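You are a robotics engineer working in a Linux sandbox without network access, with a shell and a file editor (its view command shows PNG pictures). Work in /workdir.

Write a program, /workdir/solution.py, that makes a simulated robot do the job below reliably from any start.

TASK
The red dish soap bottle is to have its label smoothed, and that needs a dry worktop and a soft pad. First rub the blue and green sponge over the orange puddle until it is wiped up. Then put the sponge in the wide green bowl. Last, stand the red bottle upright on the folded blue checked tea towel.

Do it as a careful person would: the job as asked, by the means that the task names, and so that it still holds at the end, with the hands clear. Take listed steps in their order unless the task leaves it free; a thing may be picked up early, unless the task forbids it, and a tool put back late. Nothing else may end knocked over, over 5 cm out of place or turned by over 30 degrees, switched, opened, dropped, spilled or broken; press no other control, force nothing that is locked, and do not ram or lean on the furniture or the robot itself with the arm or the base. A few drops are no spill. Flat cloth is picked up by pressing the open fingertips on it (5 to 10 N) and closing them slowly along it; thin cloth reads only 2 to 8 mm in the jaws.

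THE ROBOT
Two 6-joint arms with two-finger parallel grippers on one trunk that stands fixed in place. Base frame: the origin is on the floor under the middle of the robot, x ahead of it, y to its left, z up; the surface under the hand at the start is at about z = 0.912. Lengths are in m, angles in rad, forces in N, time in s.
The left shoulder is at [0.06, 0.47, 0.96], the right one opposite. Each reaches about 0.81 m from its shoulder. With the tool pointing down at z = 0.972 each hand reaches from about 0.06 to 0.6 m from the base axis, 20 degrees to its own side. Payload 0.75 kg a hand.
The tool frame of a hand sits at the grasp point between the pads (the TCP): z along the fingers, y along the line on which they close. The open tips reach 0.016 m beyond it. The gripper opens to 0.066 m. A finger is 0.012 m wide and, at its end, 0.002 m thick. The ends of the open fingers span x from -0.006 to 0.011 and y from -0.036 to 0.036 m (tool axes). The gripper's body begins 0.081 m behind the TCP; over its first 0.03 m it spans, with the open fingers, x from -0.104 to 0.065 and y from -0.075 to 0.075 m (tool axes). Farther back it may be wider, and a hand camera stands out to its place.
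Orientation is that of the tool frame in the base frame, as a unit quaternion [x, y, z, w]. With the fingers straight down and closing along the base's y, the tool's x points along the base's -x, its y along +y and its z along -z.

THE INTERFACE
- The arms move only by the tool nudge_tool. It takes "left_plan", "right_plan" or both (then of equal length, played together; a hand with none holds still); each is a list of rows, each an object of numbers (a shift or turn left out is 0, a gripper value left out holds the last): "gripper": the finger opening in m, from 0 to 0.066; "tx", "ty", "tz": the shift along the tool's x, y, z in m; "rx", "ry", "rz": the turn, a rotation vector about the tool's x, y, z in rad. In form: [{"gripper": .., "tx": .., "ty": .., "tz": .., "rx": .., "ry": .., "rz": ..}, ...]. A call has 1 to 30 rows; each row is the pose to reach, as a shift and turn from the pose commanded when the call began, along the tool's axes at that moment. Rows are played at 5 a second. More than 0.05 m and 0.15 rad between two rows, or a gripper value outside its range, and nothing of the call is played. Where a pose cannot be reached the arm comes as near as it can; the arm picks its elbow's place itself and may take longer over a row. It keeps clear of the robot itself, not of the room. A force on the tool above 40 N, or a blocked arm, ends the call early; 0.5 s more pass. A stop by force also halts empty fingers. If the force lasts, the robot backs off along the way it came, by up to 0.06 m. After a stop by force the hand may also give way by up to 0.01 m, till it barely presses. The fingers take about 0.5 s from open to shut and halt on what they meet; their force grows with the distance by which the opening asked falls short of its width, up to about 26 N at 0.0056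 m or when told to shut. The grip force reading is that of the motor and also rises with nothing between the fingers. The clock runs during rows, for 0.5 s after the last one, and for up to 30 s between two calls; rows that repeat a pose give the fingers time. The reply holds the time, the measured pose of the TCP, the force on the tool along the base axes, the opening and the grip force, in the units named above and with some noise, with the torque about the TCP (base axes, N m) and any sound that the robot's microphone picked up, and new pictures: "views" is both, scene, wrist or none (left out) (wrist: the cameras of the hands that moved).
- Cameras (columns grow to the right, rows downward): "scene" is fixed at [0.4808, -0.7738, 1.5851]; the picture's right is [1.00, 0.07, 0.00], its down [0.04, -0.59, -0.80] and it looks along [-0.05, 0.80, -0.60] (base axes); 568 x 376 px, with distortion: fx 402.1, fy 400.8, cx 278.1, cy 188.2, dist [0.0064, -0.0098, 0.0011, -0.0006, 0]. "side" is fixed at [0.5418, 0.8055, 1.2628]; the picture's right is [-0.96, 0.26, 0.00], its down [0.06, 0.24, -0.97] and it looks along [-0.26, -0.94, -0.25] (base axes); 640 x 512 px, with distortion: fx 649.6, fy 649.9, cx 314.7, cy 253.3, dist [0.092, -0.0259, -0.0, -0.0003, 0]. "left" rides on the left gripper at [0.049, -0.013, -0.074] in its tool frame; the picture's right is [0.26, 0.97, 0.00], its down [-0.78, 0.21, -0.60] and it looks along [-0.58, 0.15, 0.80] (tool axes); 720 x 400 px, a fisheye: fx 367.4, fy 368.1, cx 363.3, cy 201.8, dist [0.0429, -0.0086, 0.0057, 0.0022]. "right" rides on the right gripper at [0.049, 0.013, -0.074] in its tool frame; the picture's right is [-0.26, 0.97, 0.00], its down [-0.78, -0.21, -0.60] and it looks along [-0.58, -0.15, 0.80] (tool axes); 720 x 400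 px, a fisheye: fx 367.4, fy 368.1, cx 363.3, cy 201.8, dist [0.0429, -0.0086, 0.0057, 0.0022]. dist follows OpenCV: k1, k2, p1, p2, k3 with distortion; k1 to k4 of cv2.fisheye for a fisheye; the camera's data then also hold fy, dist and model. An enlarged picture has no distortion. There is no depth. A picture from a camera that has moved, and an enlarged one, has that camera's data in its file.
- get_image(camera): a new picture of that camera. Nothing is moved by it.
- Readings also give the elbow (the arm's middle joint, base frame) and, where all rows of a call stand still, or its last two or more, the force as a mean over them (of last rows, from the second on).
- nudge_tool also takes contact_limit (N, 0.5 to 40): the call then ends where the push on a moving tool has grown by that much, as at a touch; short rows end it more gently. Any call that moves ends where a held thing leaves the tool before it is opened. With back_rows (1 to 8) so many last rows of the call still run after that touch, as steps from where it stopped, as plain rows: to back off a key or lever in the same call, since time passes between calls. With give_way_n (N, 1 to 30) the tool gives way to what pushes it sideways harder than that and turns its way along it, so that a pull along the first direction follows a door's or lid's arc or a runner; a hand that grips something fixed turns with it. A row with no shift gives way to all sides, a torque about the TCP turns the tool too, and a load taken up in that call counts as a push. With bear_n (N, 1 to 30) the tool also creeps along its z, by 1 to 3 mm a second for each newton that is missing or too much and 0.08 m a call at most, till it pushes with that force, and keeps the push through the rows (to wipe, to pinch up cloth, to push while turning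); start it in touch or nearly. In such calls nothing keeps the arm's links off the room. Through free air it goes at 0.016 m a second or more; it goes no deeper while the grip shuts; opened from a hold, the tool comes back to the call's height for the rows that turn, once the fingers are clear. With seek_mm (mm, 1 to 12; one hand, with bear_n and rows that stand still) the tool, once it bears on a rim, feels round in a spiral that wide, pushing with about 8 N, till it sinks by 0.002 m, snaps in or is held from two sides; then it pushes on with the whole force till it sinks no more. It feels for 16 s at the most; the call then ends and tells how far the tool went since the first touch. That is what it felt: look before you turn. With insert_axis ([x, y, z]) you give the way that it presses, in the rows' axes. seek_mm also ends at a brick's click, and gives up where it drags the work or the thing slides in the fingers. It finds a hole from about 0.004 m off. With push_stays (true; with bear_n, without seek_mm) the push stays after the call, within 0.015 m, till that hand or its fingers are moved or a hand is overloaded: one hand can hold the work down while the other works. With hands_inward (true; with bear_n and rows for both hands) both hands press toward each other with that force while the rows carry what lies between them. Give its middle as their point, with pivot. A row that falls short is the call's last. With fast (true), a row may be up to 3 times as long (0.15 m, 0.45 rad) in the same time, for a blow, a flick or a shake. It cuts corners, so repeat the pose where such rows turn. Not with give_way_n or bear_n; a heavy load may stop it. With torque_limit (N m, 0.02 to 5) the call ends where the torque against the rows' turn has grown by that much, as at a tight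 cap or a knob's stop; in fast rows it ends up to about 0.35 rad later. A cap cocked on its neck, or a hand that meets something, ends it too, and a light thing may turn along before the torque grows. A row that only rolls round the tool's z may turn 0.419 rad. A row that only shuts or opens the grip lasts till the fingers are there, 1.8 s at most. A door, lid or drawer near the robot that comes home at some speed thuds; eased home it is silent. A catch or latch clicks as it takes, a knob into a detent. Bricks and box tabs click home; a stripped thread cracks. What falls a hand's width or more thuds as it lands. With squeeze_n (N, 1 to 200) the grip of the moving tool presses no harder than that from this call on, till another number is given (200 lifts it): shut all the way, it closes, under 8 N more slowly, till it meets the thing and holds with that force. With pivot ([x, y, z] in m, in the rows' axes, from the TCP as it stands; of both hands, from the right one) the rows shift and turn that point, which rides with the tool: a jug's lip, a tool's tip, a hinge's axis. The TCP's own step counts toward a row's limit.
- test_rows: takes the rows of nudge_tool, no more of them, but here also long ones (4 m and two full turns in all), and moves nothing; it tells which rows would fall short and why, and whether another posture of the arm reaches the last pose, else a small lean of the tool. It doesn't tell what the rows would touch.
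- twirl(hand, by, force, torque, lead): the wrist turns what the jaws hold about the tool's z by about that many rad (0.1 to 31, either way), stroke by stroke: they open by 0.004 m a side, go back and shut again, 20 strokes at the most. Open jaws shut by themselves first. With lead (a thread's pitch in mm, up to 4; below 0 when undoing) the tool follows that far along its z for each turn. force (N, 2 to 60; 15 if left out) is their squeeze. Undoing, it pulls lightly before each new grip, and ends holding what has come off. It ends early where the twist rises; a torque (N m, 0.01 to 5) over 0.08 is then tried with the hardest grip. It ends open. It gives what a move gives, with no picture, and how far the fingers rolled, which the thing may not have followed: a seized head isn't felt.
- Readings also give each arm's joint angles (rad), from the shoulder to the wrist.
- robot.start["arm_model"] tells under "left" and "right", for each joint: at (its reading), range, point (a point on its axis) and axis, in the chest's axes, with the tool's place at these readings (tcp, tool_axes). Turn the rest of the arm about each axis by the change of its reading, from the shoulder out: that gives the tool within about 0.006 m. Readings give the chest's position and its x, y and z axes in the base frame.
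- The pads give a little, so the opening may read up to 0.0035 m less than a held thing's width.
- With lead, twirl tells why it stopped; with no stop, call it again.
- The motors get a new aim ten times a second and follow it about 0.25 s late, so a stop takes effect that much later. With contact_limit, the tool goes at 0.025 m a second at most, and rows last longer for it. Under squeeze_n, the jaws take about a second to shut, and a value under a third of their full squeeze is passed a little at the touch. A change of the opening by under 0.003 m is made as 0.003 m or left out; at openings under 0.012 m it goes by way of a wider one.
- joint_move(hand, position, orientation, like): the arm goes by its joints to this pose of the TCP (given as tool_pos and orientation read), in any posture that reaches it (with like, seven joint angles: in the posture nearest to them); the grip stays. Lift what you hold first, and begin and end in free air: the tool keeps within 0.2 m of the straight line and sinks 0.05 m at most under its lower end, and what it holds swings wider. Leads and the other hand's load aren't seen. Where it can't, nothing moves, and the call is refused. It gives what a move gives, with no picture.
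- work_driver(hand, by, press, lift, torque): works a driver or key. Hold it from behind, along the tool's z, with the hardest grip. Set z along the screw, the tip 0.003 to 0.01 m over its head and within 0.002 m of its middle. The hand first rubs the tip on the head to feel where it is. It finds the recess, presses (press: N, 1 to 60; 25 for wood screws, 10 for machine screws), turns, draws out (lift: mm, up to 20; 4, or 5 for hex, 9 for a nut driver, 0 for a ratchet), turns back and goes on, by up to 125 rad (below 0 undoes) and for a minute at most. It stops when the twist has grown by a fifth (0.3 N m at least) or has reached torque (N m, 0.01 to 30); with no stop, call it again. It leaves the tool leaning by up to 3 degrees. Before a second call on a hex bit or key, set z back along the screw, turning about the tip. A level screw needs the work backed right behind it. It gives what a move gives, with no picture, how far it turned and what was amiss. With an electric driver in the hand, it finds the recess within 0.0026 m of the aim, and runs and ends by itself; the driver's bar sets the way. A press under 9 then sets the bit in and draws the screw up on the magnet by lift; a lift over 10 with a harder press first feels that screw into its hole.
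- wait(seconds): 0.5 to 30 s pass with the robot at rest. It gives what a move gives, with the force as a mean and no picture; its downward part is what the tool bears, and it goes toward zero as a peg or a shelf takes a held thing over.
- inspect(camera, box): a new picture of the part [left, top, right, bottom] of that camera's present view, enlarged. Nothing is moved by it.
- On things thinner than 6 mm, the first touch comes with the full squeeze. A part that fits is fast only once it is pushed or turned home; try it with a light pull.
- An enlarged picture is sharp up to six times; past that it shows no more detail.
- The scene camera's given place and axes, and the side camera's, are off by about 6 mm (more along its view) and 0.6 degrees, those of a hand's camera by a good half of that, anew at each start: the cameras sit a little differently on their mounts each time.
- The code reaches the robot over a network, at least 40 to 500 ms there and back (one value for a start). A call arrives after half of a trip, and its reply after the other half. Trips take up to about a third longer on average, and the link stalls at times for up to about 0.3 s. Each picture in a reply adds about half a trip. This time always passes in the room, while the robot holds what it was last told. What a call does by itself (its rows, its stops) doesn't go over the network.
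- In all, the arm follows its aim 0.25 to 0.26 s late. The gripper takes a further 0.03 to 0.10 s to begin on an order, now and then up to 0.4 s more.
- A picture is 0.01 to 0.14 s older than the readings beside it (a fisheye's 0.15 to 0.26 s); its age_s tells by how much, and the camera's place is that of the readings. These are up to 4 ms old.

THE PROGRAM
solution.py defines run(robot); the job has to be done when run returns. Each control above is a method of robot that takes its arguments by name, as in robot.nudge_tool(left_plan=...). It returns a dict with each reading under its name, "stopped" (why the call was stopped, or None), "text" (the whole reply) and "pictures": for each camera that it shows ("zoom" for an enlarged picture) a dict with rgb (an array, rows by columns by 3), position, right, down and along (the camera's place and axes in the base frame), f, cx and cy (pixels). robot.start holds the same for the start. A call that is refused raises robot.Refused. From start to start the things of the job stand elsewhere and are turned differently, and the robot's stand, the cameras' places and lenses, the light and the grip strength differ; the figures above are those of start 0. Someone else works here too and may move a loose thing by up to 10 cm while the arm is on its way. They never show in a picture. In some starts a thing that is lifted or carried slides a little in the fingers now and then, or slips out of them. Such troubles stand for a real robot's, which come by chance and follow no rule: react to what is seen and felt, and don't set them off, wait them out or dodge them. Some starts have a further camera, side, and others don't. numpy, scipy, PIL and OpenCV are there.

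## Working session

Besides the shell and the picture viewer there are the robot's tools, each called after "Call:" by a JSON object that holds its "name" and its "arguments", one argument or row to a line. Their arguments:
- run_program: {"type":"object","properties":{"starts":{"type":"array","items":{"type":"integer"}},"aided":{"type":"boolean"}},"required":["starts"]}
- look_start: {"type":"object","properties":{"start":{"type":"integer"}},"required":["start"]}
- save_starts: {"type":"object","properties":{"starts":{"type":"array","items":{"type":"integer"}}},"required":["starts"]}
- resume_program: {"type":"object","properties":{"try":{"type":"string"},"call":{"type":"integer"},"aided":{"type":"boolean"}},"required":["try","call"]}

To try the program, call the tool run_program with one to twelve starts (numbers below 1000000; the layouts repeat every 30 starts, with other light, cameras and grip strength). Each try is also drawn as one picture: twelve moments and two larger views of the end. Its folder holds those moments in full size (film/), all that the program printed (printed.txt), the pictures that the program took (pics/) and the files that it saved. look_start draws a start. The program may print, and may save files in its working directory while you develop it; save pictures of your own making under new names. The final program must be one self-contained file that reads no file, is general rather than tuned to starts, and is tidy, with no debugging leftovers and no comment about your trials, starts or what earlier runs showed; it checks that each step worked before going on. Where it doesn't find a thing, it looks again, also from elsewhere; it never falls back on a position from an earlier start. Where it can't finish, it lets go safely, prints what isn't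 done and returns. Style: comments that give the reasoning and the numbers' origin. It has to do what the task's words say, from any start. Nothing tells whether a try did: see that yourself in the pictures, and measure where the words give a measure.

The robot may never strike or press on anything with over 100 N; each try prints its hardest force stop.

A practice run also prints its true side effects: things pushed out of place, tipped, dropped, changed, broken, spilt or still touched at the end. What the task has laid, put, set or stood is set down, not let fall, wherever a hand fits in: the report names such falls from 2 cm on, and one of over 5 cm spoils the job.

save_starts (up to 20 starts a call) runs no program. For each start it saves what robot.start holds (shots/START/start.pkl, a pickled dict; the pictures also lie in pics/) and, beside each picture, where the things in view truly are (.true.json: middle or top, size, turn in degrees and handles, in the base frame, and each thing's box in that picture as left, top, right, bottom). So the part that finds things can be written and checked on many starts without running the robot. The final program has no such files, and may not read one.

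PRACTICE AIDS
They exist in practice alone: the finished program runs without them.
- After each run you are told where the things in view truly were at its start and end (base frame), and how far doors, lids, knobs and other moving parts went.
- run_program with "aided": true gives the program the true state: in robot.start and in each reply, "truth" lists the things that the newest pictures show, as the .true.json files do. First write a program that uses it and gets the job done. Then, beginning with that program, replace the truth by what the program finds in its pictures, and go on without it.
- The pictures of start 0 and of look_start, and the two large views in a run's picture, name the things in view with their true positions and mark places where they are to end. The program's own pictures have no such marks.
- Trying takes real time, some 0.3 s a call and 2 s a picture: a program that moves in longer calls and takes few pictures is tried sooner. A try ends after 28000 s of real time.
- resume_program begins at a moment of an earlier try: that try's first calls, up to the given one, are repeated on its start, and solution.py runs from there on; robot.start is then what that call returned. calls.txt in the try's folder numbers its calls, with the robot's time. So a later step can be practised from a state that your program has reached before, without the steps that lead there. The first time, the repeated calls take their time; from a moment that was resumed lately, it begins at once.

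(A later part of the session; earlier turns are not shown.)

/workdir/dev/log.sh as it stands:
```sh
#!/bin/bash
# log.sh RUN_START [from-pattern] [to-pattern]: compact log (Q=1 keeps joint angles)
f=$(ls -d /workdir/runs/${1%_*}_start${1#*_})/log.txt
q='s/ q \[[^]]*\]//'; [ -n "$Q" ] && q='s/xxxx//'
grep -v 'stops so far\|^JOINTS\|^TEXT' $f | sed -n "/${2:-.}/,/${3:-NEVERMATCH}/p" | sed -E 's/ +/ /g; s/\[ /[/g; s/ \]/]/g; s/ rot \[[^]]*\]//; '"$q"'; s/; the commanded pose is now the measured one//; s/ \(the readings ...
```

Call:
{"name": "run_program", "arguments": {
  "starts": [163,46,5,132,21,200,231,262,293,324,355,386],
  "aided": true
}}

```text
start 163: the program ran to its end; ended at 184 s after 121 calls; force stops 0; side effects: none; picture: runs/024_start163/film.png
truly, at the start (base frame, m): block sponge middle [0.32, -0.2, 0.928]; pasta bowl middle [0.6, -0.2, 0.934], turned -90.0 degrees; dish soap squeeze bottle middle [0.59, -0.007, 1.024], turned -167.0 degrees; tea towel middle [0.468, 0.25, 0.915], its own corners [[0.343, 0.092, 0.913], [0.348, 0.093, 0.915], [0.347, 0.1, 0.916], [0.347, 0.105, 0.918]], 26% lying open; tumbler middle [0.44, -0.54, 0.958], turned -90.0 degrees
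truly, at the end (base frame, m): block sponge middle [0.601, -0.205, 0.937]; pasta bowl middle [0.6, -0.2, 0.934], turned -90.0 degrees; dish soap squeeze bottle middle [0.477, 0.246, 1.027], turned -135.0 degrees; tea towel middle [0.468, 0.25, 0.915], its own corners [[0.343, 0.092, 0.913], [0.348, 0.093, 0.915], [0.347, 0.1, 0.916], [0.347, 0.105, 0.918]], 26% lying open; dishwasher program dial middle [0.285, -0.395, 0.795], turned to 0.0 degrees (shut 0.0, open 240.0); tumbler middle [0.44, -0.54, 0.958], turned -90.0 degrees
truly, parts that move: top left unit drawer slides from 0 (shut) to 600 (open) mm: 0 at the start, 0 to 0 on the way, 0 at the end; dishwasher power button slides from 0 (shut) to 2 (open) mm: -0 at the start, -0 to -0 on the way, -0 at the end; dishwasher program dial turns from 0 (shut) to 240 (open) degrees: 0 at the start, 0 to 0 on the way, 0 at the end; second left unit drawer slides from 0 (shut) to 600 (open) mm: 0 at the start, 0 to 0 on the way, 0 at the end; dial turns from 0 (shut) to 355 (open) degrees: 0 at the start, 0 to 0 on the way, 0 at the end
Done: the puddle is wiped up, the sponge is in the bowl, and the bottle stands on the towel.

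start 46: the program ran to its end; ended at 362 s after 230 calls; force stops 0; side effects: none; picture: runs/024_start46/film.png
truly, at the start (base frame, m): block sponge middle [0.324, -0.193, 0.928]; pasta bowl middle [0.6, -0.2, 0.934], turned -90.0 degrees; dish soap squeeze bottle middle [0.527, -0.031, 1.024], turned 84.0 degrees; tea towel middle [0.468, 0.25, 0.915], its own corners [[0.343, 0.092, 0.913], [0.348, 0.093, 0.915], [0.347, 0.1, 0.916], [0.347, 0.105, 0.918]], 26% lying open; dishwasher program dial middle [0.285, -0.395, 0.795], turned to 0.0 degrees (shut 0.0, open 240.0); tumbler middle [0.44, -0.54, 0.958], turned -90.0 degrees
truly, at the end (base frame, m): block sponge middle [0.602, -0.213, 0.94]; pasta bowl middle [0.602, -0.201, 0.934], turned -90.0 degrees; dish soap squeeze bottle middle [0.482, 0.249, 1.027], turned 105.0 degrees; tea towel middle [0.468, 0.25, 0.915], its own corners [[0.343, 0.092, 0.913], [0.348, 0.093, 0.915], [0.347, 0.1, 0.916], [0.347, 0.105, 0.918]], 26% lying open; dishwasher program dial middle [0.285, -0.395, 0.795], turned to 0.0 degrees (shut 0.0, open 240.0); tumbler middle [0.44, -0.54, 0.958], turned -90.0 degrees
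truly, parts that move: dishwasher program dial turns from 0 (shut) to 240 (open) degrees: 0 at the start, 0 to 0 on the way, 0 at the end; top left unit drawer slides from 0 (shut) to 600 (open) mm: 0 at the start, 0 to 0 on the way, 0 at the end; second left unit drawer slides from 0 (shut) to 600 (open) mm: 0 at the start, 0 to 0 on the way, 0 at the end; dial turns from 0 (shut) to 355 (open) degrees: 0 at the start, 0 to 0 on the way, 0 at the end
Setback: the sponge sticks in the fingers.
Setback: the bottle slipped out of the fingers.
Done: the puddle is wiped up, the sponge is in the bowl, and the bottle stands on the towel.

start 5: the program ran to its end; ended at 156 s after 104 calls; force stops 0; side effects: none; picture: runs/024_start5/film.png
truly, at the start (base frame, m): block sponge middle [0.332, -0.26, 0.928]; pasta bowl middle [0.55, -0.15, 0.934], turned -90.0 degrees; dish soap squeeze bottle middle [0.467, 0.081, 1.024], turned -121.0 degrees; tea towel middle [0.418, 0.3, 0.915], its own corners [[0.293, 0.142, 0.913], [0.298, 0.143, 0.915], [0.297, 0.15, 0.916], [0.297, 0.155, 0.918]], 26% lying open; dishwasher program dial middle [0.235, -0.345, 0.795], turned to 0.0 degrees (shut 0.0, open 240.0); tumbler middle [0.39, -0.49, 0.958], turned -90.0 degrees
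truly, at the end (base frame, m): block sponge middle [0.555, -0.152, 0.938]; pasta bowl middle [0.55, -0.15, 0.934], turned -90.0 degrees; dish soap squeeze bottle middle [0.42, 0.292, 1.028], turned -102.0 degrees; tea towel middle [0.418, 0.3, 0.915], its own corners [[0.293, 0.142, 0.913], [0.298, 0.143, 0.915], [0.297, 0.15, 0.916], [0.297, 0.155, 0.918]], 26% lying open; tumbler middle [0.39, -0.49, 0.958], turned -90.0 degrees; dishwasher program dial middle [0.235, -0.345, 0.795], turned to 0.0 degrees (shut 0.0, open 240.0)
truly, parts that move: dishwasher program dial turns from 0 (shut) to 240 (open) degrees: 0 at the start, 0 to 0 on the way, 0 at the end; top left unit drawer slides from 0 (shut) to 600 (open) mm: 0 at the start, 0 to 0 on the way, 0 at the end; second left unit drawer slides from 0 (shut) to 600 (open) mm: 0 at the start, 0 to 0 on the way, 0 at the end; dial turns from 0 (shut) to 355 (open) degrees: 0 at the start, 0 to 0 on the way, 0 at the end
Done: the puddle is wiped up, the sponge is in the bowl, and the bottle stands on the towel.

start 132: the program ran to its end; ended at 135 s after 94 calls; force stops 0; side effects: none; picture: runs/024_start132/film.png
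truly, at the start (base frame, m): block sponge middle [0.332, -0.173, 0.928]; pasta bowl middle [0.6, -0.2, 0.934], turned -90.0 degrees; dish soap squeeze bottle middle [0.554, 0.042, 1.024], turned -16.0 degrees; tea towel middle [0.468, 0.25, 0.915], its own corners [[0.343, 0.092, 0.913], [0.348, 0.093, 0.915], [0.347, 0.1, 0.916], [0.347, 0.105, 0.918]], 26% lying open
truly, at the end (base frame, m): block sponge middle [0.603, -0.206, 0.938]; pasta bowl middle [0.6, -0.2, 0.934], turned -90.0 degrees; dish soap squeeze bottle middle [0.47, 0.238, 1.027], turned -5.0 degrees; tea towel middle [0.468, 0.25, 0.915], its own corners [[0.343, 0.092, 0.913], [0.348, 0.093, 0.915], [0.347, 0.1, 0.916], [0.347, 0.105, 0.918]], 26% lying open; dishwasher program dial middle [0.285, -0.395, 0.795], turned to 0.0 degrees (shut 0.0, open 240.0); tumbler middle [0.44, -0.54, 0.958], turned -90.0 degrees
truly, parts that move: dishwasher program dial turns from 0 (shut) to 240 (open) degrees: 0 at the start, 0 to 0 on the way, 0 at the end; top left unit drawer slides from 0 (shut) to 600 (open) mm: 0 at the start, 0 to 0 on the way, 0 at the end; dishwasher power button slides from 0 (shut) to 2 (open) mm: -0 at the start, -0 to -0 on the way, -0 at the end; second left unit drawer slides from 0 (shut) to 600 (open) mm: 0 at the start, 0 to 0 on the way, 0 at the end; dial turns from 0 (shut) to 355 (open) degrees: 0 at the start, 0 to 0 on the way, 0 at the end
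Done: the puddle is wiped up, the sponge is in the bowl, and the bottle stands on the towel.

start 21: the program ran to its end; ended at 225 s after 153 calls; force stops 0; side effects: none; picture: runs/024_start21/film.png
truly, at the start (base frame, m): block sponge middle [0.433, -0.231, 0.928]; pasta bowl middle [0.65, -0.15, 0.934], turned -90.0 degrees; dish soap squeeze bottle middle [0.629, 0.053, 1.024], turned -40.0 degrees; tea towel middle [0.518, 0.3, 0.915], its own corners [[0.393, 0.142, 0.913], [0.398, 0.143, 0.915], [0.397, 0.15, 0.916], [0.397, 0.155, 0.918]], 26% lying open; dishwasher program dial middle [0.335, -0.345, 0.795], turned to 0.0 degrees (shut 0.0, open 240.0)
truly, at the end (base frame, m): block sponge middle [0.654, -0.157, 0.938]; pasta bowl middle [0.65, -0.15, 0.934], turned -90.0 degrees; dish soap squeeze bottle middle [0.525, 0.31, 1.027], turned -18.0 degrees; tea towel middle [0.518, 0.3, 0.915], its own corners [[0.393, 0.142, 0.913], [0.398, 0.143, 0.915], [0.397, 0.15, 0.916], [0.397, 0.155, 0.918]], 26% lying open; dishwasher program dial middle [0.335, -0.345, 0.795], turned to 0.0 degrees (shut 0.0, open 240.0); tumbler middle [0.49, -0.49, 0.958], turned -90.0 degrees
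truly, parts that move: dishwasher program dial turns from 0 (shut) to 240 (open) degrees: 0 at the start, 0 to 0 on the way, 0 at the end; top left unit drawer slides from 0 (shut) to 600 (open) mm: 0 at the start, 0 to 0 on the way, 0 at the end; second left unit drawer slides from 0 (shut) to 600 (open) mm: 0 at the start, 0 to 0 on the way, 0 at the end; dial turns from 0 (shut) to 355 (open) degrees: 0 at the start, 0 to 0 on the way, 0 at the end
Done: the puddle is wiped up, the sponge is in the bowl, and the bottle stands on the towel.

start 200: the program ran to its end; ended at 187 s after 133 calls; force stops 0; side effects: none; picture: runs/024_start200/film.png
truly, at the start (base frame, m): block sponge middle [0.368, -0.282, 0.928]; pasta bowl middle [0.6, -0.2, 0.934], turned -90.0 degrees; dish soap squeeze bottle middle [0.553, -0.02, 1.024], turned 177.0 degrees; tea towel middle [0.468, 0.25, 0.915], its own corners [[0.343, 0.092, 0.913], [0.348, 0.093, 0.915], [0.347, 0.1, 0.916], [0.347, 0.105, 0.918]], 26% lying open; dishwasher program dial middle [0.285, -0.395, 0.795], turned to 0.0 degrees (shut 0.0, open 240.0)
truly, at the end (base frame, m): block sponge middle [0.604, -0.209, 0.939]; pasta bowl middle [0.6, -0.2, 0.934], turned -90.0 degrees; dish soap squeeze bottle middle [0.456, 0.223, 1.027], turned -158.0 degrees; tea towel middle [0.468, 0.25, 0.915], its own corners [[0.343, 0.092, 0.913], [0.348, 0.093, 0.915], [0.347, 0.1, 0.916], [0.347, 0.105, 0.918]], 26% lying open; dishwasher program dial middle [0.285, -0.395, 0.795], turned to 0.0 degrees (shut 0.0, open 240.0); tumbler middle [0.44, -0.54, 0.958], turned -90.0 degrees
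truly, parts that move: dishwasher program dial turns from 0 (shut) to 240 (open) degrees: 0 at the start, 0 to 0 on the way, 0 at the end; top left unit drawer slides from 0 (shut) to 600 (open) mm: 0 at the start, 0 to 0 on the way, 0 at the end; second left unit drawer slides from 0 (shut) to 600 (open) mm: 0 at the start, 0 to 0 on the way, 0 at the end; dial turns from 0 (shut) to 355 (open) degrees: 0 at the start, 0 to 0 on the way, 0 at the end
Done: the puddle is wiped up, the sponge is in the bowl, and the bottle stands on the towel.

start 231: the program ran to its end; ended at 287 s after 186 calls; force stops 0; side effects: none; picture: runs/024_start231/film.png
truly, at the start (base frame, m): block sponge middle [0.433, -0.231, 0.928]; pasta bowl middle [0.65, -0.15, 0.934], turned -90.0 degrees; dish soap squeeze bottle middle [0.629, 0.053, 1.024], turned -40.0 degrees; tea towel middle [0.518, 0.3, 0.915], its own corners [[0.393, 0.142, 0.913], [0.398, 0.143, 0.915], [0.397, 0.15, 0.916], [0.397, 0.155, 0.918]], 26% lying open; dishwasher program dial middle [0.335, -0.345, 0.795], turned to 0.0 degrees (shut 0.0, open 240.0)
truly, at the end (base frame, m): block sponge middle [0.65, -0.155, 0.937]; pasta bowl middle [0.65, -0.15, 0.934], turned -90.0 degrees; dish soap squeeze bottle middle [0.523, 0.298, 1.027], turned -18.0 degrees; tea towel middle [0.518, 0.3, 0.915], its own corners [[0.393, 0.142, 0.913], [0.398, 0.143, 0.915], [0.397, 0.15, 0.916], [0.397, 0.155, 0.918]], 26% lying open; dishwasher program dial middle [0.335, -0.345, 0.795], turned to 0.0 degrees (shut 0.0, open 240.0); tumbler middle [0.49, -0.49, 0.958], turned -90.0 degrees
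truly, parts that move: dishwasher program dial turns from 0 (shut) to 240 (open) degrees: 0 at the start, 0 to 0 on the way, 0 at the end; top left unit drawer slides from 0 (shut) to 600 (open) mm: 0 at the start, 0 to 0 on the way, 0 at the end; second left unit drawer slides from 0 (shut) to 600 (open) mm: 0 at the start, 0 to 0 on the way, 0 at the end; dial turns from 0 (shut) to 355 (open) degrees: 0 at the start, 0 to 0 on the way, 0 at the end
Setback: the bottle slipped out of the fingers.
Done: the puddle is wiped up, the sponge is in the bowl, and the bottle stands on the towel.

start 262: the program ran to its end; ended at 203 s after 128 calls; force stops 1, the hardest at 40 N; side effects: none; picture: runs/024_start262/film.png
truly, at the start (base frame, m): block sponge middle [0.393, -0.292, 0.928]; pasta bowl middle [0.65, -0.2, 0.934], turned -90.0 degrees; dish soap squeeze bottle middle [0.608, 0.008, 1.024], turned -89.0 degrees; tea towel middle [0.518, 0.25, 0.915], its own corners [[0.393, 0.092, 0.913], [0.398, 0.093, 0.915], [0.397, 0.1, 0.916], [0.397, 0.105, 0.918]], 26% lying open
truly, at the end (base frame, m): block sponge middle [0.648, -0.192, 0.938]; pasta bowl middle [0.65, -0.2, 0.934], turned -90.0 degrees; dish soap squeeze bottle middle [0.529, 0.244, 1.027], turned -65.0 degrees; tea towel middle [0.518, 0.25, 0.915], its own corners [[0.393, 0.092, 0.913], [0.398, 0.093, 0.915], [0.397, 0.1, 0.916], [0.398, 0.105, 0.918]], 26% lying open; dishwasher program dial middle [0.335, -0.395, 0.795], turned to 0.0 degrees (shut 0.0, open 240.0); tumbler middle [0.49, -0.54, 0.958], turned -90.0 degrees
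truly, parts that move: dishwasher program dial turns from 0 (shut) to 240 (open) degrees: 0 at the start, 0 to 0 on the way, 0 at the end; top left unit drawer slides from 0 (shut) to 600 (open) mm: 0 at the start, 0 to 0 on the way, 0 at the end; second left unit drawer slides from 0 (shut) to 600 (open) mm: 0 at the start, 0 to 0 on the way, 0 at the end; dial turns from 0 (shut) to 355 (open) degrees: 0 at the start, 0 to 0 on the way, 0 at the end
Setback: the right arm was stopped (stopped in row 4 (right hand): the force on the tool passed its limit at 40 N (the readings are from after the stop); the commanded pose is now the measured one).
Done: the puddle is wiped up, the sponge is in the bowl, and the bottle stands on the towel.

start 293: the program ran to its end; ended at 174 s after 117 calls; force stops 0; side effects: none; picture: runs/024_start293/film.png
truly, at the start (base frame, m): block sponge middle [0.287, -0.251, 0.928]; pasta bowl middle [0.55, -0.25, 0.934], turned -90.0 degrees; dish soap squeeze bottle middle [0.49, -0.045, 1.024], turned -127.0 degrees; tea towel middle [0.418, 0.2, 0.915], its own corners [[0.293, 0.042, 0.913], [0.298, 0.043, 0.915], [0.297, 0.05, 0.916], [0.297, 0.055, 0.918]], 26% lying open; tumbler middle [0.39, -0.59, 0.958], turned -90.0 degrees
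truly, at the end (base frame, m): block sponge middle [0.556, -0.25, 0.938]; pasta bowl middle [0.55, -0.25, 0.934], turned -90.0 degrees; dish soap squeeze bottle middle [0.439, 0.174, 1.027], turned -115.0 degrees; tea towel middle [0.418, 0.2, 0.915], its own corners [[0.293, 0.042, 0.913], [0.298, 0.043, 0.915], [0.297, 0.05, 0.916], [0.297, 0.055, 0.918]], 26% lying open; tumbler middle [0.39, -0.59, 0.958], turned -90.0 degrees
truly, parts that move: top left unit drawer slides from 0 (shut) to 600 (open) mm: 0 at the start, 0 to 0 on the way, 0 at the end; dishwasher power button slides from 0 (shut) to 2 (open) mm: -0 at the start, -0 to -0 on the way, -0 at the end; dishwasher program dial turns from 0 (shut) to 240 (open) degrees: 0 at the start, 0 to 0 on the way, 0 at the end; second left unit drawer slides from 0 (shut) to 600 (open) mm: 0 at the start, 0 to 0 on the way, 0 at the end; dial turns from 0 (shut) to 355 (open) degrees: 0 at the start, 0 to 0 on the way, 0 at the end
Setback: the bottle has slid in the fingers.
Done: the puddle is wiped up, the sponge is in the bowl, and the bottle stands on the towel.

start 324: the program ran to its end; ended at 192 s after 144 calls; force stops 0; side effects: none; picture: runs/024_start324/film.png
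truly, at the start (base frame, m): block sponge middle [0.385, -0.275, 0.928]; pasta bowl middle [0.6, -0.2, 0.934], turned -90.0 degrees; dish soap squeeze bottle middle [0.556, 0.031, 1.024], turned 92.0 degrees; tea towel middle [0.468, 0.25, 0.915], its own corners [[0.343, 0.092, 0.913], [0.348, 0.093, 0.915], [0.347, 0.1, 0.916], [0.347, 0.105, 0.918]], 26% lying open; dishwasher program dial middle [0.285, -0.395, 0.795], turned to 0.0 degrees (shut 0.0, open 240.0); tumbler middle [0.44, -0.54, 0.958], turned -90.0 degrees
truly, at the end (base frame, m): block sponge middle [0.607, -0.194, 0.94]; pasta bowl middle [0.6, -0.2, 0.934], turned -90.0 degrees; dish soap squeeze bottle middle [0.478, 0.257, 1.028], turned 106.0 degrees; tea towel middle [0.468, 0.25, 0.915], its own corners [[0.343, 0.092, 0.913], [0.348, 0.093, 0.915], [0.347, 0.1, 0.916], [0.348, 0.105, 0.918]], 26% lying open; dishwasher program dial middle [0.285, -0.395, 0.795], turned to 0.0 degrees (shut 0.0, open 240.0); tumbler middle [0.44, -0.54, 0.958], turned -90.0 degrees
truly, parts that move: dishwasher program dial turns from 0 (shut) to 240 (open) degrees: 0 at the start, 0 to 0 on the way, 0 at the end; top left unit drawer slides from 0 (shut) to 600 (open) mm: 0 at the start, 0 to 0 on the way, 0 at the end; dishwasher start button slides from 0 (shut) to 2 (open) mm: -0 at the start, -0 to -0 on the way, -0 at the end; second left unit drawer slides from 0 (shut) to 600 (open) mm: 0 at the start, 0 to 0 on the way, 0 at the end; dial turns from 0 (shut) to 355 (open) degrees: 0 at the start, 0 to 0 on the way, 0 at the end
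Done: the puddle is wiped up, the sponge is in the bowl, and the bottle stands on the towel.

start 355: the program ran to its end; ended at 199 s after 128 calls; force stops 0; side effects: none; picture: runs/024_start355/film.png
truly, at the start (base frame, m): block sponge middle [0.305, -0.231, 0.928]; pasta bowl middle [0.6, -0.2, 0.934], turned -90.0 degrees; dish soap squeeze bottle middle [0.58, -0.024, 1.024], turned 134.0 degrees; tea towel middle [0.468, 0.25, 0.915], its own corners [[0.343, 0.092, 0.913], [0.348, 0.093, 0.915], [0.347, 0.1, 0.916], [0.347, 0.105, 0.918]], 26% lying open; tumbler middle [0.44, -0.54, 0.958], turned -90.0 degrees
truly, at the end (base frame, m): block sponge middle [0.6, -0.206, 0.938]; pasta bowl middle [0.6, -0.2, 0.934], turned -90.0 degrees; dish soap squeeze bottle middle [0.468, 0.265, 1.027], turned 164.0 degrees; tea towel middle [0.468, 0.25, 0.915], its own corners [[0.343, 0.092, 0.913], [0.348, 0.093, 0.915], [0.347, 0.1, 0.916], [0.347, 0.105, 0.918]], 26% lying open; dishwasher program dial middle [0.285, -0.395, 0.795], turned to 0.0 degrees (shut 0.0, open 240.0); tumbler middle [0.44, -0.54, 0.958], turned -90.0 degrees
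truly, parts that move: top left unit drawer slides from 0 (shut) to 600 (open) mm: 0 at the start, 0 to 0 on the way, 0 at the end; dishwasher power button slides from 0 (shut) to 2 (open) mm: -0 at the start, -0 to -0 on the way, -0 at the end; dishwasher program dial turns from 0 (shut) to 240 (open) degrees: 0 at the start, 0 to 0 on the way, 0 at the end; second left unit drawer slides from 0 (shut) to 600 (open) mm: 0 at the start, 0 to 0 on the way, 0 at the end; dial turns from 0 (shut) to 355 (open) degrees: 0 at the start, 0 to 0 on the way, 0 at the end
Done: the puddle is wiped up, the sponge is in the bowl, and the bottle stands on the towel.

start 386: the program ran to its end; ended at 172 s after 96 calls; force stops 0; side effects: none; picture: runs/024_start386/film.png
truly, at the start (base frame, m): block sponge middle [0.346, -0.314, 0.928]; pasta bowl middle [0.55, -0.2, 0.934], turned -90.0 degrees; dish soap squeeze bottle middle [0.472, 0.013, 1.024], turned 107.0 degrees; tea towel middle [0.418, 0.25, 0.915], its own corners [[0.293, 0.092, 0.913], [0.298, 0.093, 0.915], [0.297, 0.1, 0.916], [0.297, 0.105, 0.918]], 26% lying open; tumbler middle [0.39, -0.54, 0.958], turned -90.0 degrees
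truly, at the end (base frame, m): block sponge middle [0.546, -0.206, 0.939]; pasta bowl middle [0.55, -0.2, 0.934], turned -90.0 degrees; dish soap squeeze bottle middle [0.422, 0.253, 1.028], turned 124.0 degrees; tea towel middle [0.418, 0.25, 0.915], its own corners [[0.293, 0.092, 0.913], [0.298, 0.093, 0.915], [0.297, 0.1, 0.916], [0.297, 0.105, 0.918]], 26% lying open; dishwasher program dial middle [0.235, -0.395, 0.795], turned to 0.0 degrees (shut 0.0, open 240.0); tumbler middle [0.39, -0.54, 0.958], turned -90.0 degrees
truly, parts that move: top left unit drawer slides from 0 (shut) to 600 (open) mm: 0 at the start, 0 to 0 on the way, 0 at the end; dishwasher start button slides from 0 (shut) to 2 (open) mm: -0 at the start, -0 to -0 on the way, -0 at the end; second left unit drawer slides from 0 (shut) to 600 (open) mm: 0 at the start, 0 to 0 on the way, 0 at the end; dial turns from 0 (shut) to 355 (open) degrees: 0 at the start, 0 to 0 on the way, 0 at the end; dishwasher program dial turns from 0 (shut) to 240 (open) degrees: 0 at the start, 0 to 0 on the way, 0 at the end
Done: the puddle is wiped up, the sponge is in the bowl, and the bottle stands on the towel.
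```

```bash
cd /workdir && dev/log.sh 024_46 "wiping up" "standing the" | cut -c1-170 | head -120
```

```text
===== wiping up the puddle
bottle by scene [0.5244 -0.0412 0.912] yaw 84.1 fit 0.88
bowl by scene [0.5992 -0.2144 0.912] fit 0.90
sponge by scene [0.3215 -0.2065 0.912] yaw 135.1 fit 1.00
grasp Grasp(flip=0.0, side=1, tilt=np.float64(0.4886921905584123), along=0.0) 1.3312791299503224
 [20.2 r] p [0.3721 -0.2719 1.0575] err [1. -2.4 2.2] F [-8.9, -1.5, -2.8] w 0.066 g 0.0 
sponge first [0.3199 -0.2092 0.9062] yaw 136.1 lean [-4.7 1.6] fit 1.00
grasp Grasp(flip=0.0, side=1, tilt=np.float64(0.4886921905584123), along=0.0) 1.0720652955881564
 [23.0 r] p [0.3396 -0.2355 1.0008] err [-3.7 -0.8 -0.5] F [2.1, -0.7, 6.5] w 0.066 g 0.0 
sponge 0.07 miss [3.7 5.8 2.7] [0.3213 -0.2047 0.9079] yaw 136.7 lean [-4.8 0.5] fit 1.00
 [25.1 r] p [0.3267 -0.2169 0.9721] err [0.4 -0.4 -1.3] F [2.7, -0.8, 6.4] w 0.066 g 0.0 
sponge 0.041 miss [-0.4 2.9 2.] [0.3213 -0.2014 0.9087] yaw 136.9 lean [-4.2 0.5] fit 1.00
 [30.9 r] p [0.3332 -0.1882 0.9378] err [2.3 1.5 1.6] F [1.2, 0.2, 5.2] w 0.066 g 0.0 
sponge in [-0.0023 0.0004 0.002] [0.3309 -0.1882 0.91] yaw 139.6 lean [-3.6 -0.4] fit 0.99
 [33.4 r] p [0.333 -0.1876 0.9376] err [-0.2 0.6 -0.2] F [4.3, 1.4, 6.1] w 0.0391 g 6.7 
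 [35.1 r] p [0.3335 -0.1869 0.9501] err [0.5 0.7 -5.5] F [1.3, 1.5, -9.0] w 0.0389 g 6.2 
 [36.5 r] p [0.3327 -0.1885 0.9547] err [-0.3 -0.9 -0.9] F [13.6, 10.1, -0.9] w 0.0389 g 5.7 
bottle by scene [0.5243 -0.0413 0.912] yaw 84.0 fit 0.87
bowl by scene [0.599 -0.2148 0.912] fit 0.86
lanes 50.162807526569495 0.004592955071052869 91 0.054912114180126884
 [41.4 r] p [0.4022 -0.1206 0.963] err [-0.8 -0.2 7.4] F [-8.0, -9.9, -0.1] w 0.0389 g 5.9 
 [43.5 r] p [0.4036 -0.1207 0.9373] err [0.6 -0.3 2.7] F [-2.0, -0.1, 10.4] w 0.0391 g 6.8 
 [50.3 r] p [0.4169 -0.0187 0.9348] err [6. -0.7 0.2] F [14.8, 17.0, 7.7] w 0.0393 g 7.6 
 [57.0 r] p [0.3602 -0.0675 0.9356] err [-0.9 -1.6 1.] F [-2.5, -10.5, 5.1] w 0.0393 g 7.8 
 [63.7 r] p [0.4064 -0.0164 0.9367] err [-8.5 6.4 2.1] F [0.6, 5.8, 5.3] w 0.0391 g 6.8 
 [65.9 r] p [0.4184 -0.034 0.9331] err [-2.5 3.5 -1.5] F [8.4, 16.2, 8.1] w 0.0393 g 7.3 
 [68.2 r] p [0.4225 -0.038 0.9442] err [4.1 -4. -11.4] F [-3.4, -2.6, -5.9] w 0.0389 g 6.0 
 [69.7 r] p [0.4204 -0.0354 0.9501] err [2. -1.4 -5.5] F [4.1, 4.9, -6.9] w 0.0389 g 5.7 
 [71.1 r] p [0.417 -0.0372 0.9525] err [-1.4 -3.2 -3.1] F [14.1, 16.2, 0.1] w 0.0389 g 5.9 
 [73.8 r] p [0.319 -0.1617 0.9605] err [0.6 -1.4 4.9] F [10.3, 11.2, -0.7] w 0.0389 g 5.8 
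 [75.1 l] p [0.2212 0.2177 1.164] err [-1.2 -0.1 2.] F [-3.8, 8.5, -9.4] w 0.066 g 0.2 
dirt scene 1.0 0.01435234
dirt side 0.06152125279642058 0.010685445
dirt left 1.0 0.016499756
===== putting the sponge in the bowl
bowl by scene [0.5992 -0.2149 0.912] fit 0.88
bottle by scene [0.5244 -0.0412 0.912] yaw 84.2 fit 0.88
 travel right route 1 gap 0.026 wanted 0.023
 [80.4 r] p [0.4279 -0.2913 0.9597] err [-0.4 4.5 4.1] F [-11.1, -3.2, -2.0] w 0.0389 g 5.9 
bowl by scene [0.5991 -0.2145 0.912] fit 0.90
 [82.7 r] p [0.4291 -0.2961 0.9926] err [0.8 -0.3 -5.] F [1.5, 2.2, -9.1] w 0.0389 g 6.1 
 [85.8 r] p [0.5628 -0.2322 1.0013] err [-0.2 -0.2 3.7] F [-17.7, -8.7, -5.7] w 0.0389 g 5.6 
bowl by scene [0.6 -0.2123 0.912] fit 0.98
 [88.8 r] p [0.6006 -0.2125 0.9664] err [0.6 -0.2 0.8] F [-21.0, -9.6, -4.1] w 0.0389 g 5.7 
 [90.7 r] p [0.5995 -0.2134 0.952] err [-1.1 -0.9 0.4] F [1.9, 1.6, 7.3] w 0.0389 g 5.7 
 [92.6 r] p [0.5988 -0.2132 0.9499] err [-0.7 0.2 -2.1] F [1.5, 1.4, 5.2] w 0.066 g 0.0 
 [94.5 r] p [0.602 -0.2116 0.9722] err [1.4 0.9 -7.4] F [4.5, 2.1, -5.7] w 0.066 g 0.6 
 [97.0 r] p [0.6019 -0.2114 0.9733] err [-0.1 0.2 1.1] F [8.3, 5.1, 0.4] w 0.0391 g 5.8 
 [98.8 r] p [0.5987 -0.2129 0.9489] err [-1.9 -0.4 -2.7] F [22.0, 11.0, 3.0] w 0.0393 g 5.9 
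 [100.9 r] p [0.5987 -0.2136 0.9493] err [0. -0.7 0.4] F [9.7, 6.3, -2.3] w 0.066 g 0.1 
 [102.6 r] p [0.6008 -0.2131 0.9466] err [0.2 -0.6 8.] F [-1.4, -1.2, 4.1] w 0.066 g 0.2 
 [104.1 r] p [0.603 -0.2118 0.9434] err [2.4 0.7 4.8] F [-19.1, -8.2, -2.4] w 0.066 g 0.3 
 [105.6 r] p [0.5988 -0.2129 0.936] err [-1.8 -0.4 -2.6] F [2.6, 1.1, 5.9] w 0.066 g 0.1 
 [108.5 r] p [0.6004 -0.2107 0.935] err [-0.2 1.8 -3.6] F [18.3, 9.4, 4.3] w 0.066 g 0.1 
 [110.8 r] p [0.6024 -0.213 0.9696] err [1.8 -0.5 -10.] F [1.9, 1.4, -7.1] w 0.066 g 0.1 
 [112.3 r] p [0.6012 -0.2129 0.9816] err [0.6 -0.4 2.] F [9.4, 4.0, -5.7] w 0.066 g 0.0 
 [114.7 r] p [0.6009 -0.2123 0.9843] err [-0.3 0.6 2.7] F [2.7, 2.0, 1.2] w 0.0394 g 7.5 stopped in row 4: the held thing left the tool 
 [116.9 r] p [0.5985 -0.2132 0.9518] err [-2.1 -0.7 0.2] F [-2.1, -0.9, 3.8] w 0.0394 g 7.2 
 [118.8 r] p [0.5985 -0.2132 0.951] err [0. 0. -0.8] F [-5.9, -4.0, 1.7] w 0.0657 g 0.0 
 [120.6 r] p [0.6012 -0.2113 0.9393] err [0.6 1.2 1.7] F [3.5, 1.0, 7.2] w 0.0655 g 0.3 
 [123.5 r] p [0.6012 -0.2119 0.9352] err [0.6 0.6 -2.4] F [12.5, 8.1, 2.6] w 0.0655 g 0.1 
 [125.9 r] p [0.6022 -0.2133 0.9701] err [1.6 -0.8 -9.5] F [1.4, 1.8, -8.8] w 0.0655 g 0.1 
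 [127.4 r] p [0.5998 -0.2129 0.977] err [-0.8 -0.4 -2.6] F [22.9, 9.2, 0.5] w 0.0655 g 0.1 
 [129.8 r] p [0.5975 -0.2127 0.9776] err [-2.3 0.2 0.6] F [2.8, 1.7, 0.9] w 0.0394 g 8.0 stopped in row 4: the held thing left the tool 
 [131.8 r] p [0.5982 -0.2136 0.953] err [-2.4 -1.1 1.4] F [1.4, 1.9, 5.9] w 0.0394 g 7.8 
 [133.8 r] p [0.598 -0.2137 0.9493] err [-0.2 -0.1 -3.7] F [4.4, 2.5, 5.9] w 0.0657 g 0.6 
 [135.5 r] p [0.6012 -0.2124 0.9407] err [0.6 0.1 4.1] F [-1.7, 0.2, 4.8] w 0.0655 g 0.7 
 [136.8 r] p [0.6009 -0.2119 0.9366] err [0.3 0.6 0.] F [2.4, 1.9, 6.6] w 0.0655 g 0.5 
 [139.8 r] p [0.601 -0.2117 0.935] err [0.4 0.8 -1.6] F [17.7, 9.7, 6.0] w 0.0655 g 0.0 
 [142.1 r] p [0.6018 -0.2122 0.9686] err [1.2 0.3 -11.] F [1.6, 1.3, -8.5] w 0.0655 g 0.3 
 [143.6 r] p [0.6014 -0.2125 0.9814] err [0.8 0. 1.8] F [12.3, 6.7, -3.0] w 0.0655 g 0.8 
 [145.9 r] p [0.6015 -0.2123 0.983] err [0.1 0.2 1.6] F [12.9, 6.3, -0.9] w 0.0391 g 8.2 
Setback: the sponge sticks in the fingers.
 travel right route 3 gap -0.004 wanted -0.007
 [149.3 r] p [0.3997 -0.064 0.9631] err [-1.9 -3.5 7.5] F [-2.0, -1.3, 5.3] w 0.0391 g 7.7 
 [151.0 r] p [0.4002 -0.0629 0.9434] err [0.5 1.1 -0.2] F [1.0, 1.1, 5.6] w 0.0391 g 7.6 
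 [152.9 r] p [0.3997 -0.0631 0.9426] err [-0.5 -0.2 -0.8] F [0.7, 0.8, 6.3] w 0.066 g 0.1 
 [154.9 r] p [0.4009 -0.0623 0.9642] err [1.2 1.7 -7.4] F [1.7, -0.3, -8.5] w 0.066 g 0.0 
 [156.8 r] p [0.4006 -0.0617 0.9652] err [-0.3 0.6 1.] F [0.6, 0.2, -7.8] w 0.0379 g 0.0 
 [158.8 r] p [0.4007 -0.0613 0.9663] err [0.1 0.4 1.1] F [5.2, 7.5, -4.5] w 0.066 g 0.1 
 [161.1 r] p [0.3761 -0.0735 1.0313] err [-0. -1.4 0.4] F [1.7, 2.4, -8.3] w 0.066 g 0.1 
 [164.6 r] p [0.2528 -0.2429 1.1653] err [0.6 -3.3 3.3] F [0.7, 2.4, -6.9] w 0.066 g 0.2 
bowl by scene [0.6004 -0.2172 0.912] fit 0.87
blue in bowl scene 0.0
blue in bowl side 0.0
blue in bowl left 0.0
blue in bowl right 0.0
bottle by scene [0.5244 -0.0412 0.912] yaw 84.6 fit 0.88
bowl by scene [0.6005 -0.2169 0.912] fit 0.90
sponge by scene [0.3986 -0.0751 0.912] yaw 30.0 fit 1.00
grasp Grasp(flip=0.0, side=1, tilt=np.float64(0.4886921905584123), along=0.0) 0.009578247635938383
 [170.2 r] p [0.3231 -0.1078 1.0567] err [-1.8 -1.1 1.4] F [-4.7, -11.3, -2.9] w 0.066 g 0.1 
sponge first [0.4116 -0.0691 0.9237] yaw 28.5 lean [-2.2 -3.2] fit 0.99
grasp Grasp(flip=0.0, side=1, tilt=np.float64(0.4886921905584123), along=0.0) -0.06569389576294969
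 [173.0 r] p [0.3674 -0.0754 1.0142] err [-1.1 -0. -0.8] F [-7.9, -13.8, -2.3] w 0.066 g 0.0 
sponge 0.07 miss [-3. 5.6 -1.8] [0.409 -0.0641 0.9217] yaw 28.9 lean [-2.7 -4.2] fit 0.99
 [175.1 r] p [0.386 -0.0592 0.9848] err [-0.5 0.9 0.3] F [-7.9, -13.7, -0.7] w 0.066 g 0.2 
sponge 0.041 miss [-0.6 0.2 0.1] [0.4059 -0.0617 0.9214] yaw 29.1 lean [-1.5 -2.4] fit 1.00
 [181.2 r] p [0.4119 -0.0728 0.9502] err [0.8 0. -0.1] F [-8.6, -10.1, -0.5] w 0.066 g 0.2 
sponge in [0.005 0.0015 0.0064] [0.4111 -0.0735 0.9151] yaw 26.1 lean [-2.4 -1.6] fit 0.93
 [183.5 r] p [0.413 -0.0716 0.951] err [1.1 1.2 0.8] F [-6.3, -6.9, 1.9] w 0.0394 g 5.0 
 [185.3 r] p [0.413 -0.0712 0.9599] err [0. 0.4 -9.1] F [0.7, 1.1, -9.9] w 0.0393 g 4.4 
 [186.8 r] p [0.4113 -0.0739 0.9647] err [-1.7 -2.3 -4.3] F [8.8, 14.3, -1.0] w 0.0393 g 4.6 
 [188.1 r] p [0.415 -0.0708 0.9732] err [2. 0.8 4.2] F [1.9, 2.5, -6.2] w 0.0393 g 4.1 
bottle by scene [0.5244 -0.0412 0.912] yaw 84.2 fit 0.88
 travel right route 2 gap 0.031 wanted 0.026
 [192.4 r] p [0.4292 -0.2982 0.9711] err [-0.2 -1.1 2.1] F [-8.8, -3.4, -2.6] w 0.0393 g 4.0 
bowl by scene [0.6004 -0.2167 0.912] fit 0.92
 [194.5 r] p [0.4321 -0.2954 1.0102] err [2.7 1.7 -0.8] F [3.5, 0.8, -7.9] w 0.0393 g 3.8 
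 [197.7 r] p [0.5605 -0.2348 1.015] err [-3.8 -0.9 4.] F [-13.5, -6.9, -3.3] w 0.0393 g 4.1 
bowl by scene [0.6017 -0.2137 0.912] fit 0.96
 [200.6 r] p [0.6033 -0.2135 0.9776] err [1.6 0.2 -1.4] F [-18.8, -8.7, -2.9] w 0.0393 g 4.6 
 [202.5 r] p [0.6021 -0.2126 0.9641] err [-1.2 0.9 -0.9] F [2.3, 0.6, 6.2] w 0.0393 g 4.4 
 [204.6 r] p [0.6018 -0.2123 0.963] err [-0.3 0.3 -1.1] F [-1.6, -1.2, 4.0] w 0.066 g 0.1 
 [206.5 r] p [0.6057 -0.2143 0.9853] err [2.4 -0.8 -7.7] F [-0.9, 0.6, -6.7] w 0.066 g 0.1 
 [208.0 r] p [0.6043 -0.2132 0.9903] err [1. 0.3 -2.7] F [4.7, 1.8, -6.7] w 0.066 g 0.0 
 [209.9 r] p [0.6039 -0.2127 0.9915] err [-0.4 0.5 1.2] F [11.4, 3.7, -3.1] w 0.0379 g 0.0 
 [211.9 r] p [0.6038 -0.2124 0.9922] err [-0.1 0.3 0.7] F [12.9, 6.1, -2.5] w 0.066 g 0.1 
 [214.2 r] p [0.5774 -0.2252 1.0557] err [-0.5 -0.3 -0.3] F [6.7, 2.2, -5.6] w 0.066 g 0.0 
 [217.7 r] p [0.2468 -0.2391 1.1649] err [-5.4 0.5 2.9] F [3.6, 2.0, -6.1] w 0.066 g 0.0 
```

```bash
cd /workdir && Q=1 dev/log.sh 024_262 "standing the" | cut -c1-220 | grep -v '^cap \[\|back 0' | head -40
```

```text
===== standing the bottle on the towel
bottle by scene [0.6099 0.0121 0.912] yaw 90.9 fit 0.88
towel by scene [0.518 0.252 0.912] yaw 84.0 fit 0.88
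bowl by scene [0.652 -0.2023 0.912] fit 1.00
plan right [0.6099 0.0121] -> [0.462 0.164] 2.68 r 0.731 -> 0.751
 [103.7 r] p [0.4982 -0.085 1.1104] err [-1.1 -0.1 -4.1] F [-12.5, -11.8, -6.0] w 0.066 g 0.1 q [0.72 0.22 1.4 0. 0.59 0.] 
 [106.5 r] p [0.5141 -0.0734 1.1114] err [0.8 1. -2.9] F [3.5, 1.4, 6.7] w 0.066 g 0.1 q [0.72 0.25 1.76 0. -0.46 0.] {'swing': 1}
 [108.3 r] p [0.5448 -0.0468 1.1018] err [1.4 1.3 -12.5] F [-14.3, -12.5, -1.2] w 0.066 g 0.1 q [0.72 0.38 1.59 0. -0.41 0.] 
 [110.6 r] p [0.5778 -0.0117 1.1146] err [0.3 -0.9 0.] F [-16.1, -15.9, -2.5] w 0.066 g 0.0 q [0.72 0.53 1.32 -0. -0.31 0.01] 
 [112.8 r] p [0.6081 0.0175 1.1142] err [-0. 1.7 -1.] F [-16.6, -16.8, -2.8] w 0.066 g 0.1 q [0.73 0.7 1.03 -0.01 -0.21 0.02] 
 [117.3 r] p [0.6089 0.0173 1.1145] err [0.8 -0.2 0.3] F [-2.6, -4.4, 2.4] w 0.0262 g 20.4 q [0.73 0.7 1.03 0. -0.22 0.] 
gripped None
cap error [0.0028 0.0062]
plan right [0.6099 0.0121] -> [0.462 0.164] 2.68 r 0.731 -> 0.751
 [119.4 r] p [0.6089 0.0175 1.1145] err [0. 0.2 0.] F [0.5, 0.6, -4.2] w 0.0262 g 20.0 q [0.73 0.7 1.03 0. -0.21 0.] 
 [121.5 r] p [0.611 0.0196 1.1352] err [-0.3 0.2 -7.3] F [-13.3, -10.0, -13.4] w 0.0262 g 20.4 q [0.73 0.7 0.95 0.01 -0.12 0.] 
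 [123.0 r] p [0.611 0.0198 1.1456] err [-0.3 0.4 3.1] F [-15.0, -13.6, -13.3] w 0.0262 g 20.2 q [0.73 0.7 0.94 0.02 -0.13 -0.01] 
 [124.5 r] p [0.5951 0.037 1.1406] err [-0.5 0.2 -1.9] F [15.3, 14.2, 0.0] w 0.0262 g 20.1 q [0.76 0.7 0.94 -0.03 -0.12 0.03] 
 [126.0 r] p [0.5788 0.0538 1.1458] err [-1.1 -0.4 3.3] F [-23.6, -23.5, -10.5] w 0.0262 g 20.0 q [0.79 0.7 0.93 0.02 -0.12 -0.] 
 [127.5 r] p [0.5641 0.0716 1.1444] err [-0.4 -0.5 1.9] F [-24.1, -23.7, -10.4] w 0.0262 g 19.8 q [0.82 0.71 0.91 0. -0.1 0.] 
 [129.1 r] p [0.5486 0.0896 1.1413] err [0.2 0.2 -1.2] F [-21.3, -28.5, -10.6] w 0.0262 g 19.8 q [0.85 0.73 0.89 -0.05 -0.1 0.06] 
 [130.6 r] p [0.5317 0.1066 1.1428] err [-0.1 0.2 0.3] F [-23.6, -28.6, -12.2] w 0.0262 g 20.4 q [0.88 0.74 0.87 -0. -0.09 0.01] 
 [132.1 r] p [0.5141 0.1233 1.1409] err [-0.4 0.5 -1.6] F [-22.4, -25.9, -10.7] w 0.0262 g 19.9 q [0.92 0.75 0.85 0.06 -0.08 -0.04] 
 [133.6 r] p [0.4973 0.1387 1.1431] err [0.6 0. 0.6] F [-21.2, -29.6, -11.7] w 0.0262 g 20.3 q [0.95 0.76 0.82 -0. -0.07 0.] 
 [135.4 r] p [0.4781 0.154 1.1429] err [-0.3 -0. 0.4] F [1.3, 3.6, -1.5] w 0.0262 g 20.1 q [0.98 0.77 0.81 -0. -0.06 0.01] stopped in row 4: FORCE at 40 N 
Setback: the right arm was stopped (stopped in row 4: FORCE at 40 N).
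 [137.2 r] p [0.4783 0.1537 1.128] err [0.2 -0.3 0.5] F [5.5, 4.4, 2.8] w 0.0262 g 20.4 q [0.98 0.77 0.85 0.02 -0.1 -0.] 
 [139.9 r] p [0.4768 0.1527 1.1173] err [-1.5 -1. -10.7] F [14.6, 18.8, 5.6] w 0.0262 g 20.5 q [0.98 0.77 0.91 0.01 -0.18 -0.] {'bear_n': 5}
 [142.7 r] p [0.4766 0.1528 1.1175] err [-0.2 0.1 0.2] F [1.8, 3.6, 1.8] w 0.066 g 0.1 q [0.98 0.77 0.91 0.01 -0.19 -0.] 
 [145.6 r] p [0.4219 0.0709 1.1109] err [0.9 1.2 -16.6] F [12.2, 18.5, -0.6] w 0.066 g 0.0 q [0.98 0.41 1.55 0. -0.44 0.] 
 [147.9 r] p [0.4218 0.0715 1.1294] err [-0.1 0.6 -11.5] F [-15.5, -21.7, -12.2] w 0.066 g 0.1 q [0.98 0.49 0.91 -0. 0.8 0.01] {'swing': 1}
 [152.2 r] p [0.2685 -0.2492 1.1566] err [3.4 1.9 -5.4] F [9.3, 10.5, 9.4] w 0.066 g 0.0 q [0.81 -0.23 1.5 0. 1.73 -0.01] 
bottle by scene [0.4808 0.1615 0.912] yaw 106.9 fit 0.93
towel by scene [0.522 0.248 0.912] yaw 88.0 fit 0.52
towel by side [0.522 0.248 0.912] yaw 88.0 fit 0.58
bowl by scene [0.652 -0.2023 0.912] fit 1.00
plan left [0.4808 0.1615] -> [0.522 0.248] 1.10 r 0.522 -> 0.513
 [157.8 l] p [0.3612 0.2473 1.1105] err [-1. -1.1 -4.] F [8.5, -8.6, 6.8] w 0.066 g 0.1 q [0.64 -0.48 2.14 0. 0.55 -0.] 
 [160.6 l] p [0.3853 0.2323 1.1037] err [0.3 -0.1 -0.9] F [0.6, 1.0, 8.0] w 0.066 g 0.1 q [0.63 -0.36 2.5 -0. -0.58 0.06] {'swing': 1}
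 [162.3 l] p [0.419 0.2092 1.1001] err [1.7 0.4 -4.5] F [-8.9, 8.3, 0.1] w 0.066 g 0.0 q [0.64 -0.21 2.38 0.02 -0.62 0.04] 
```

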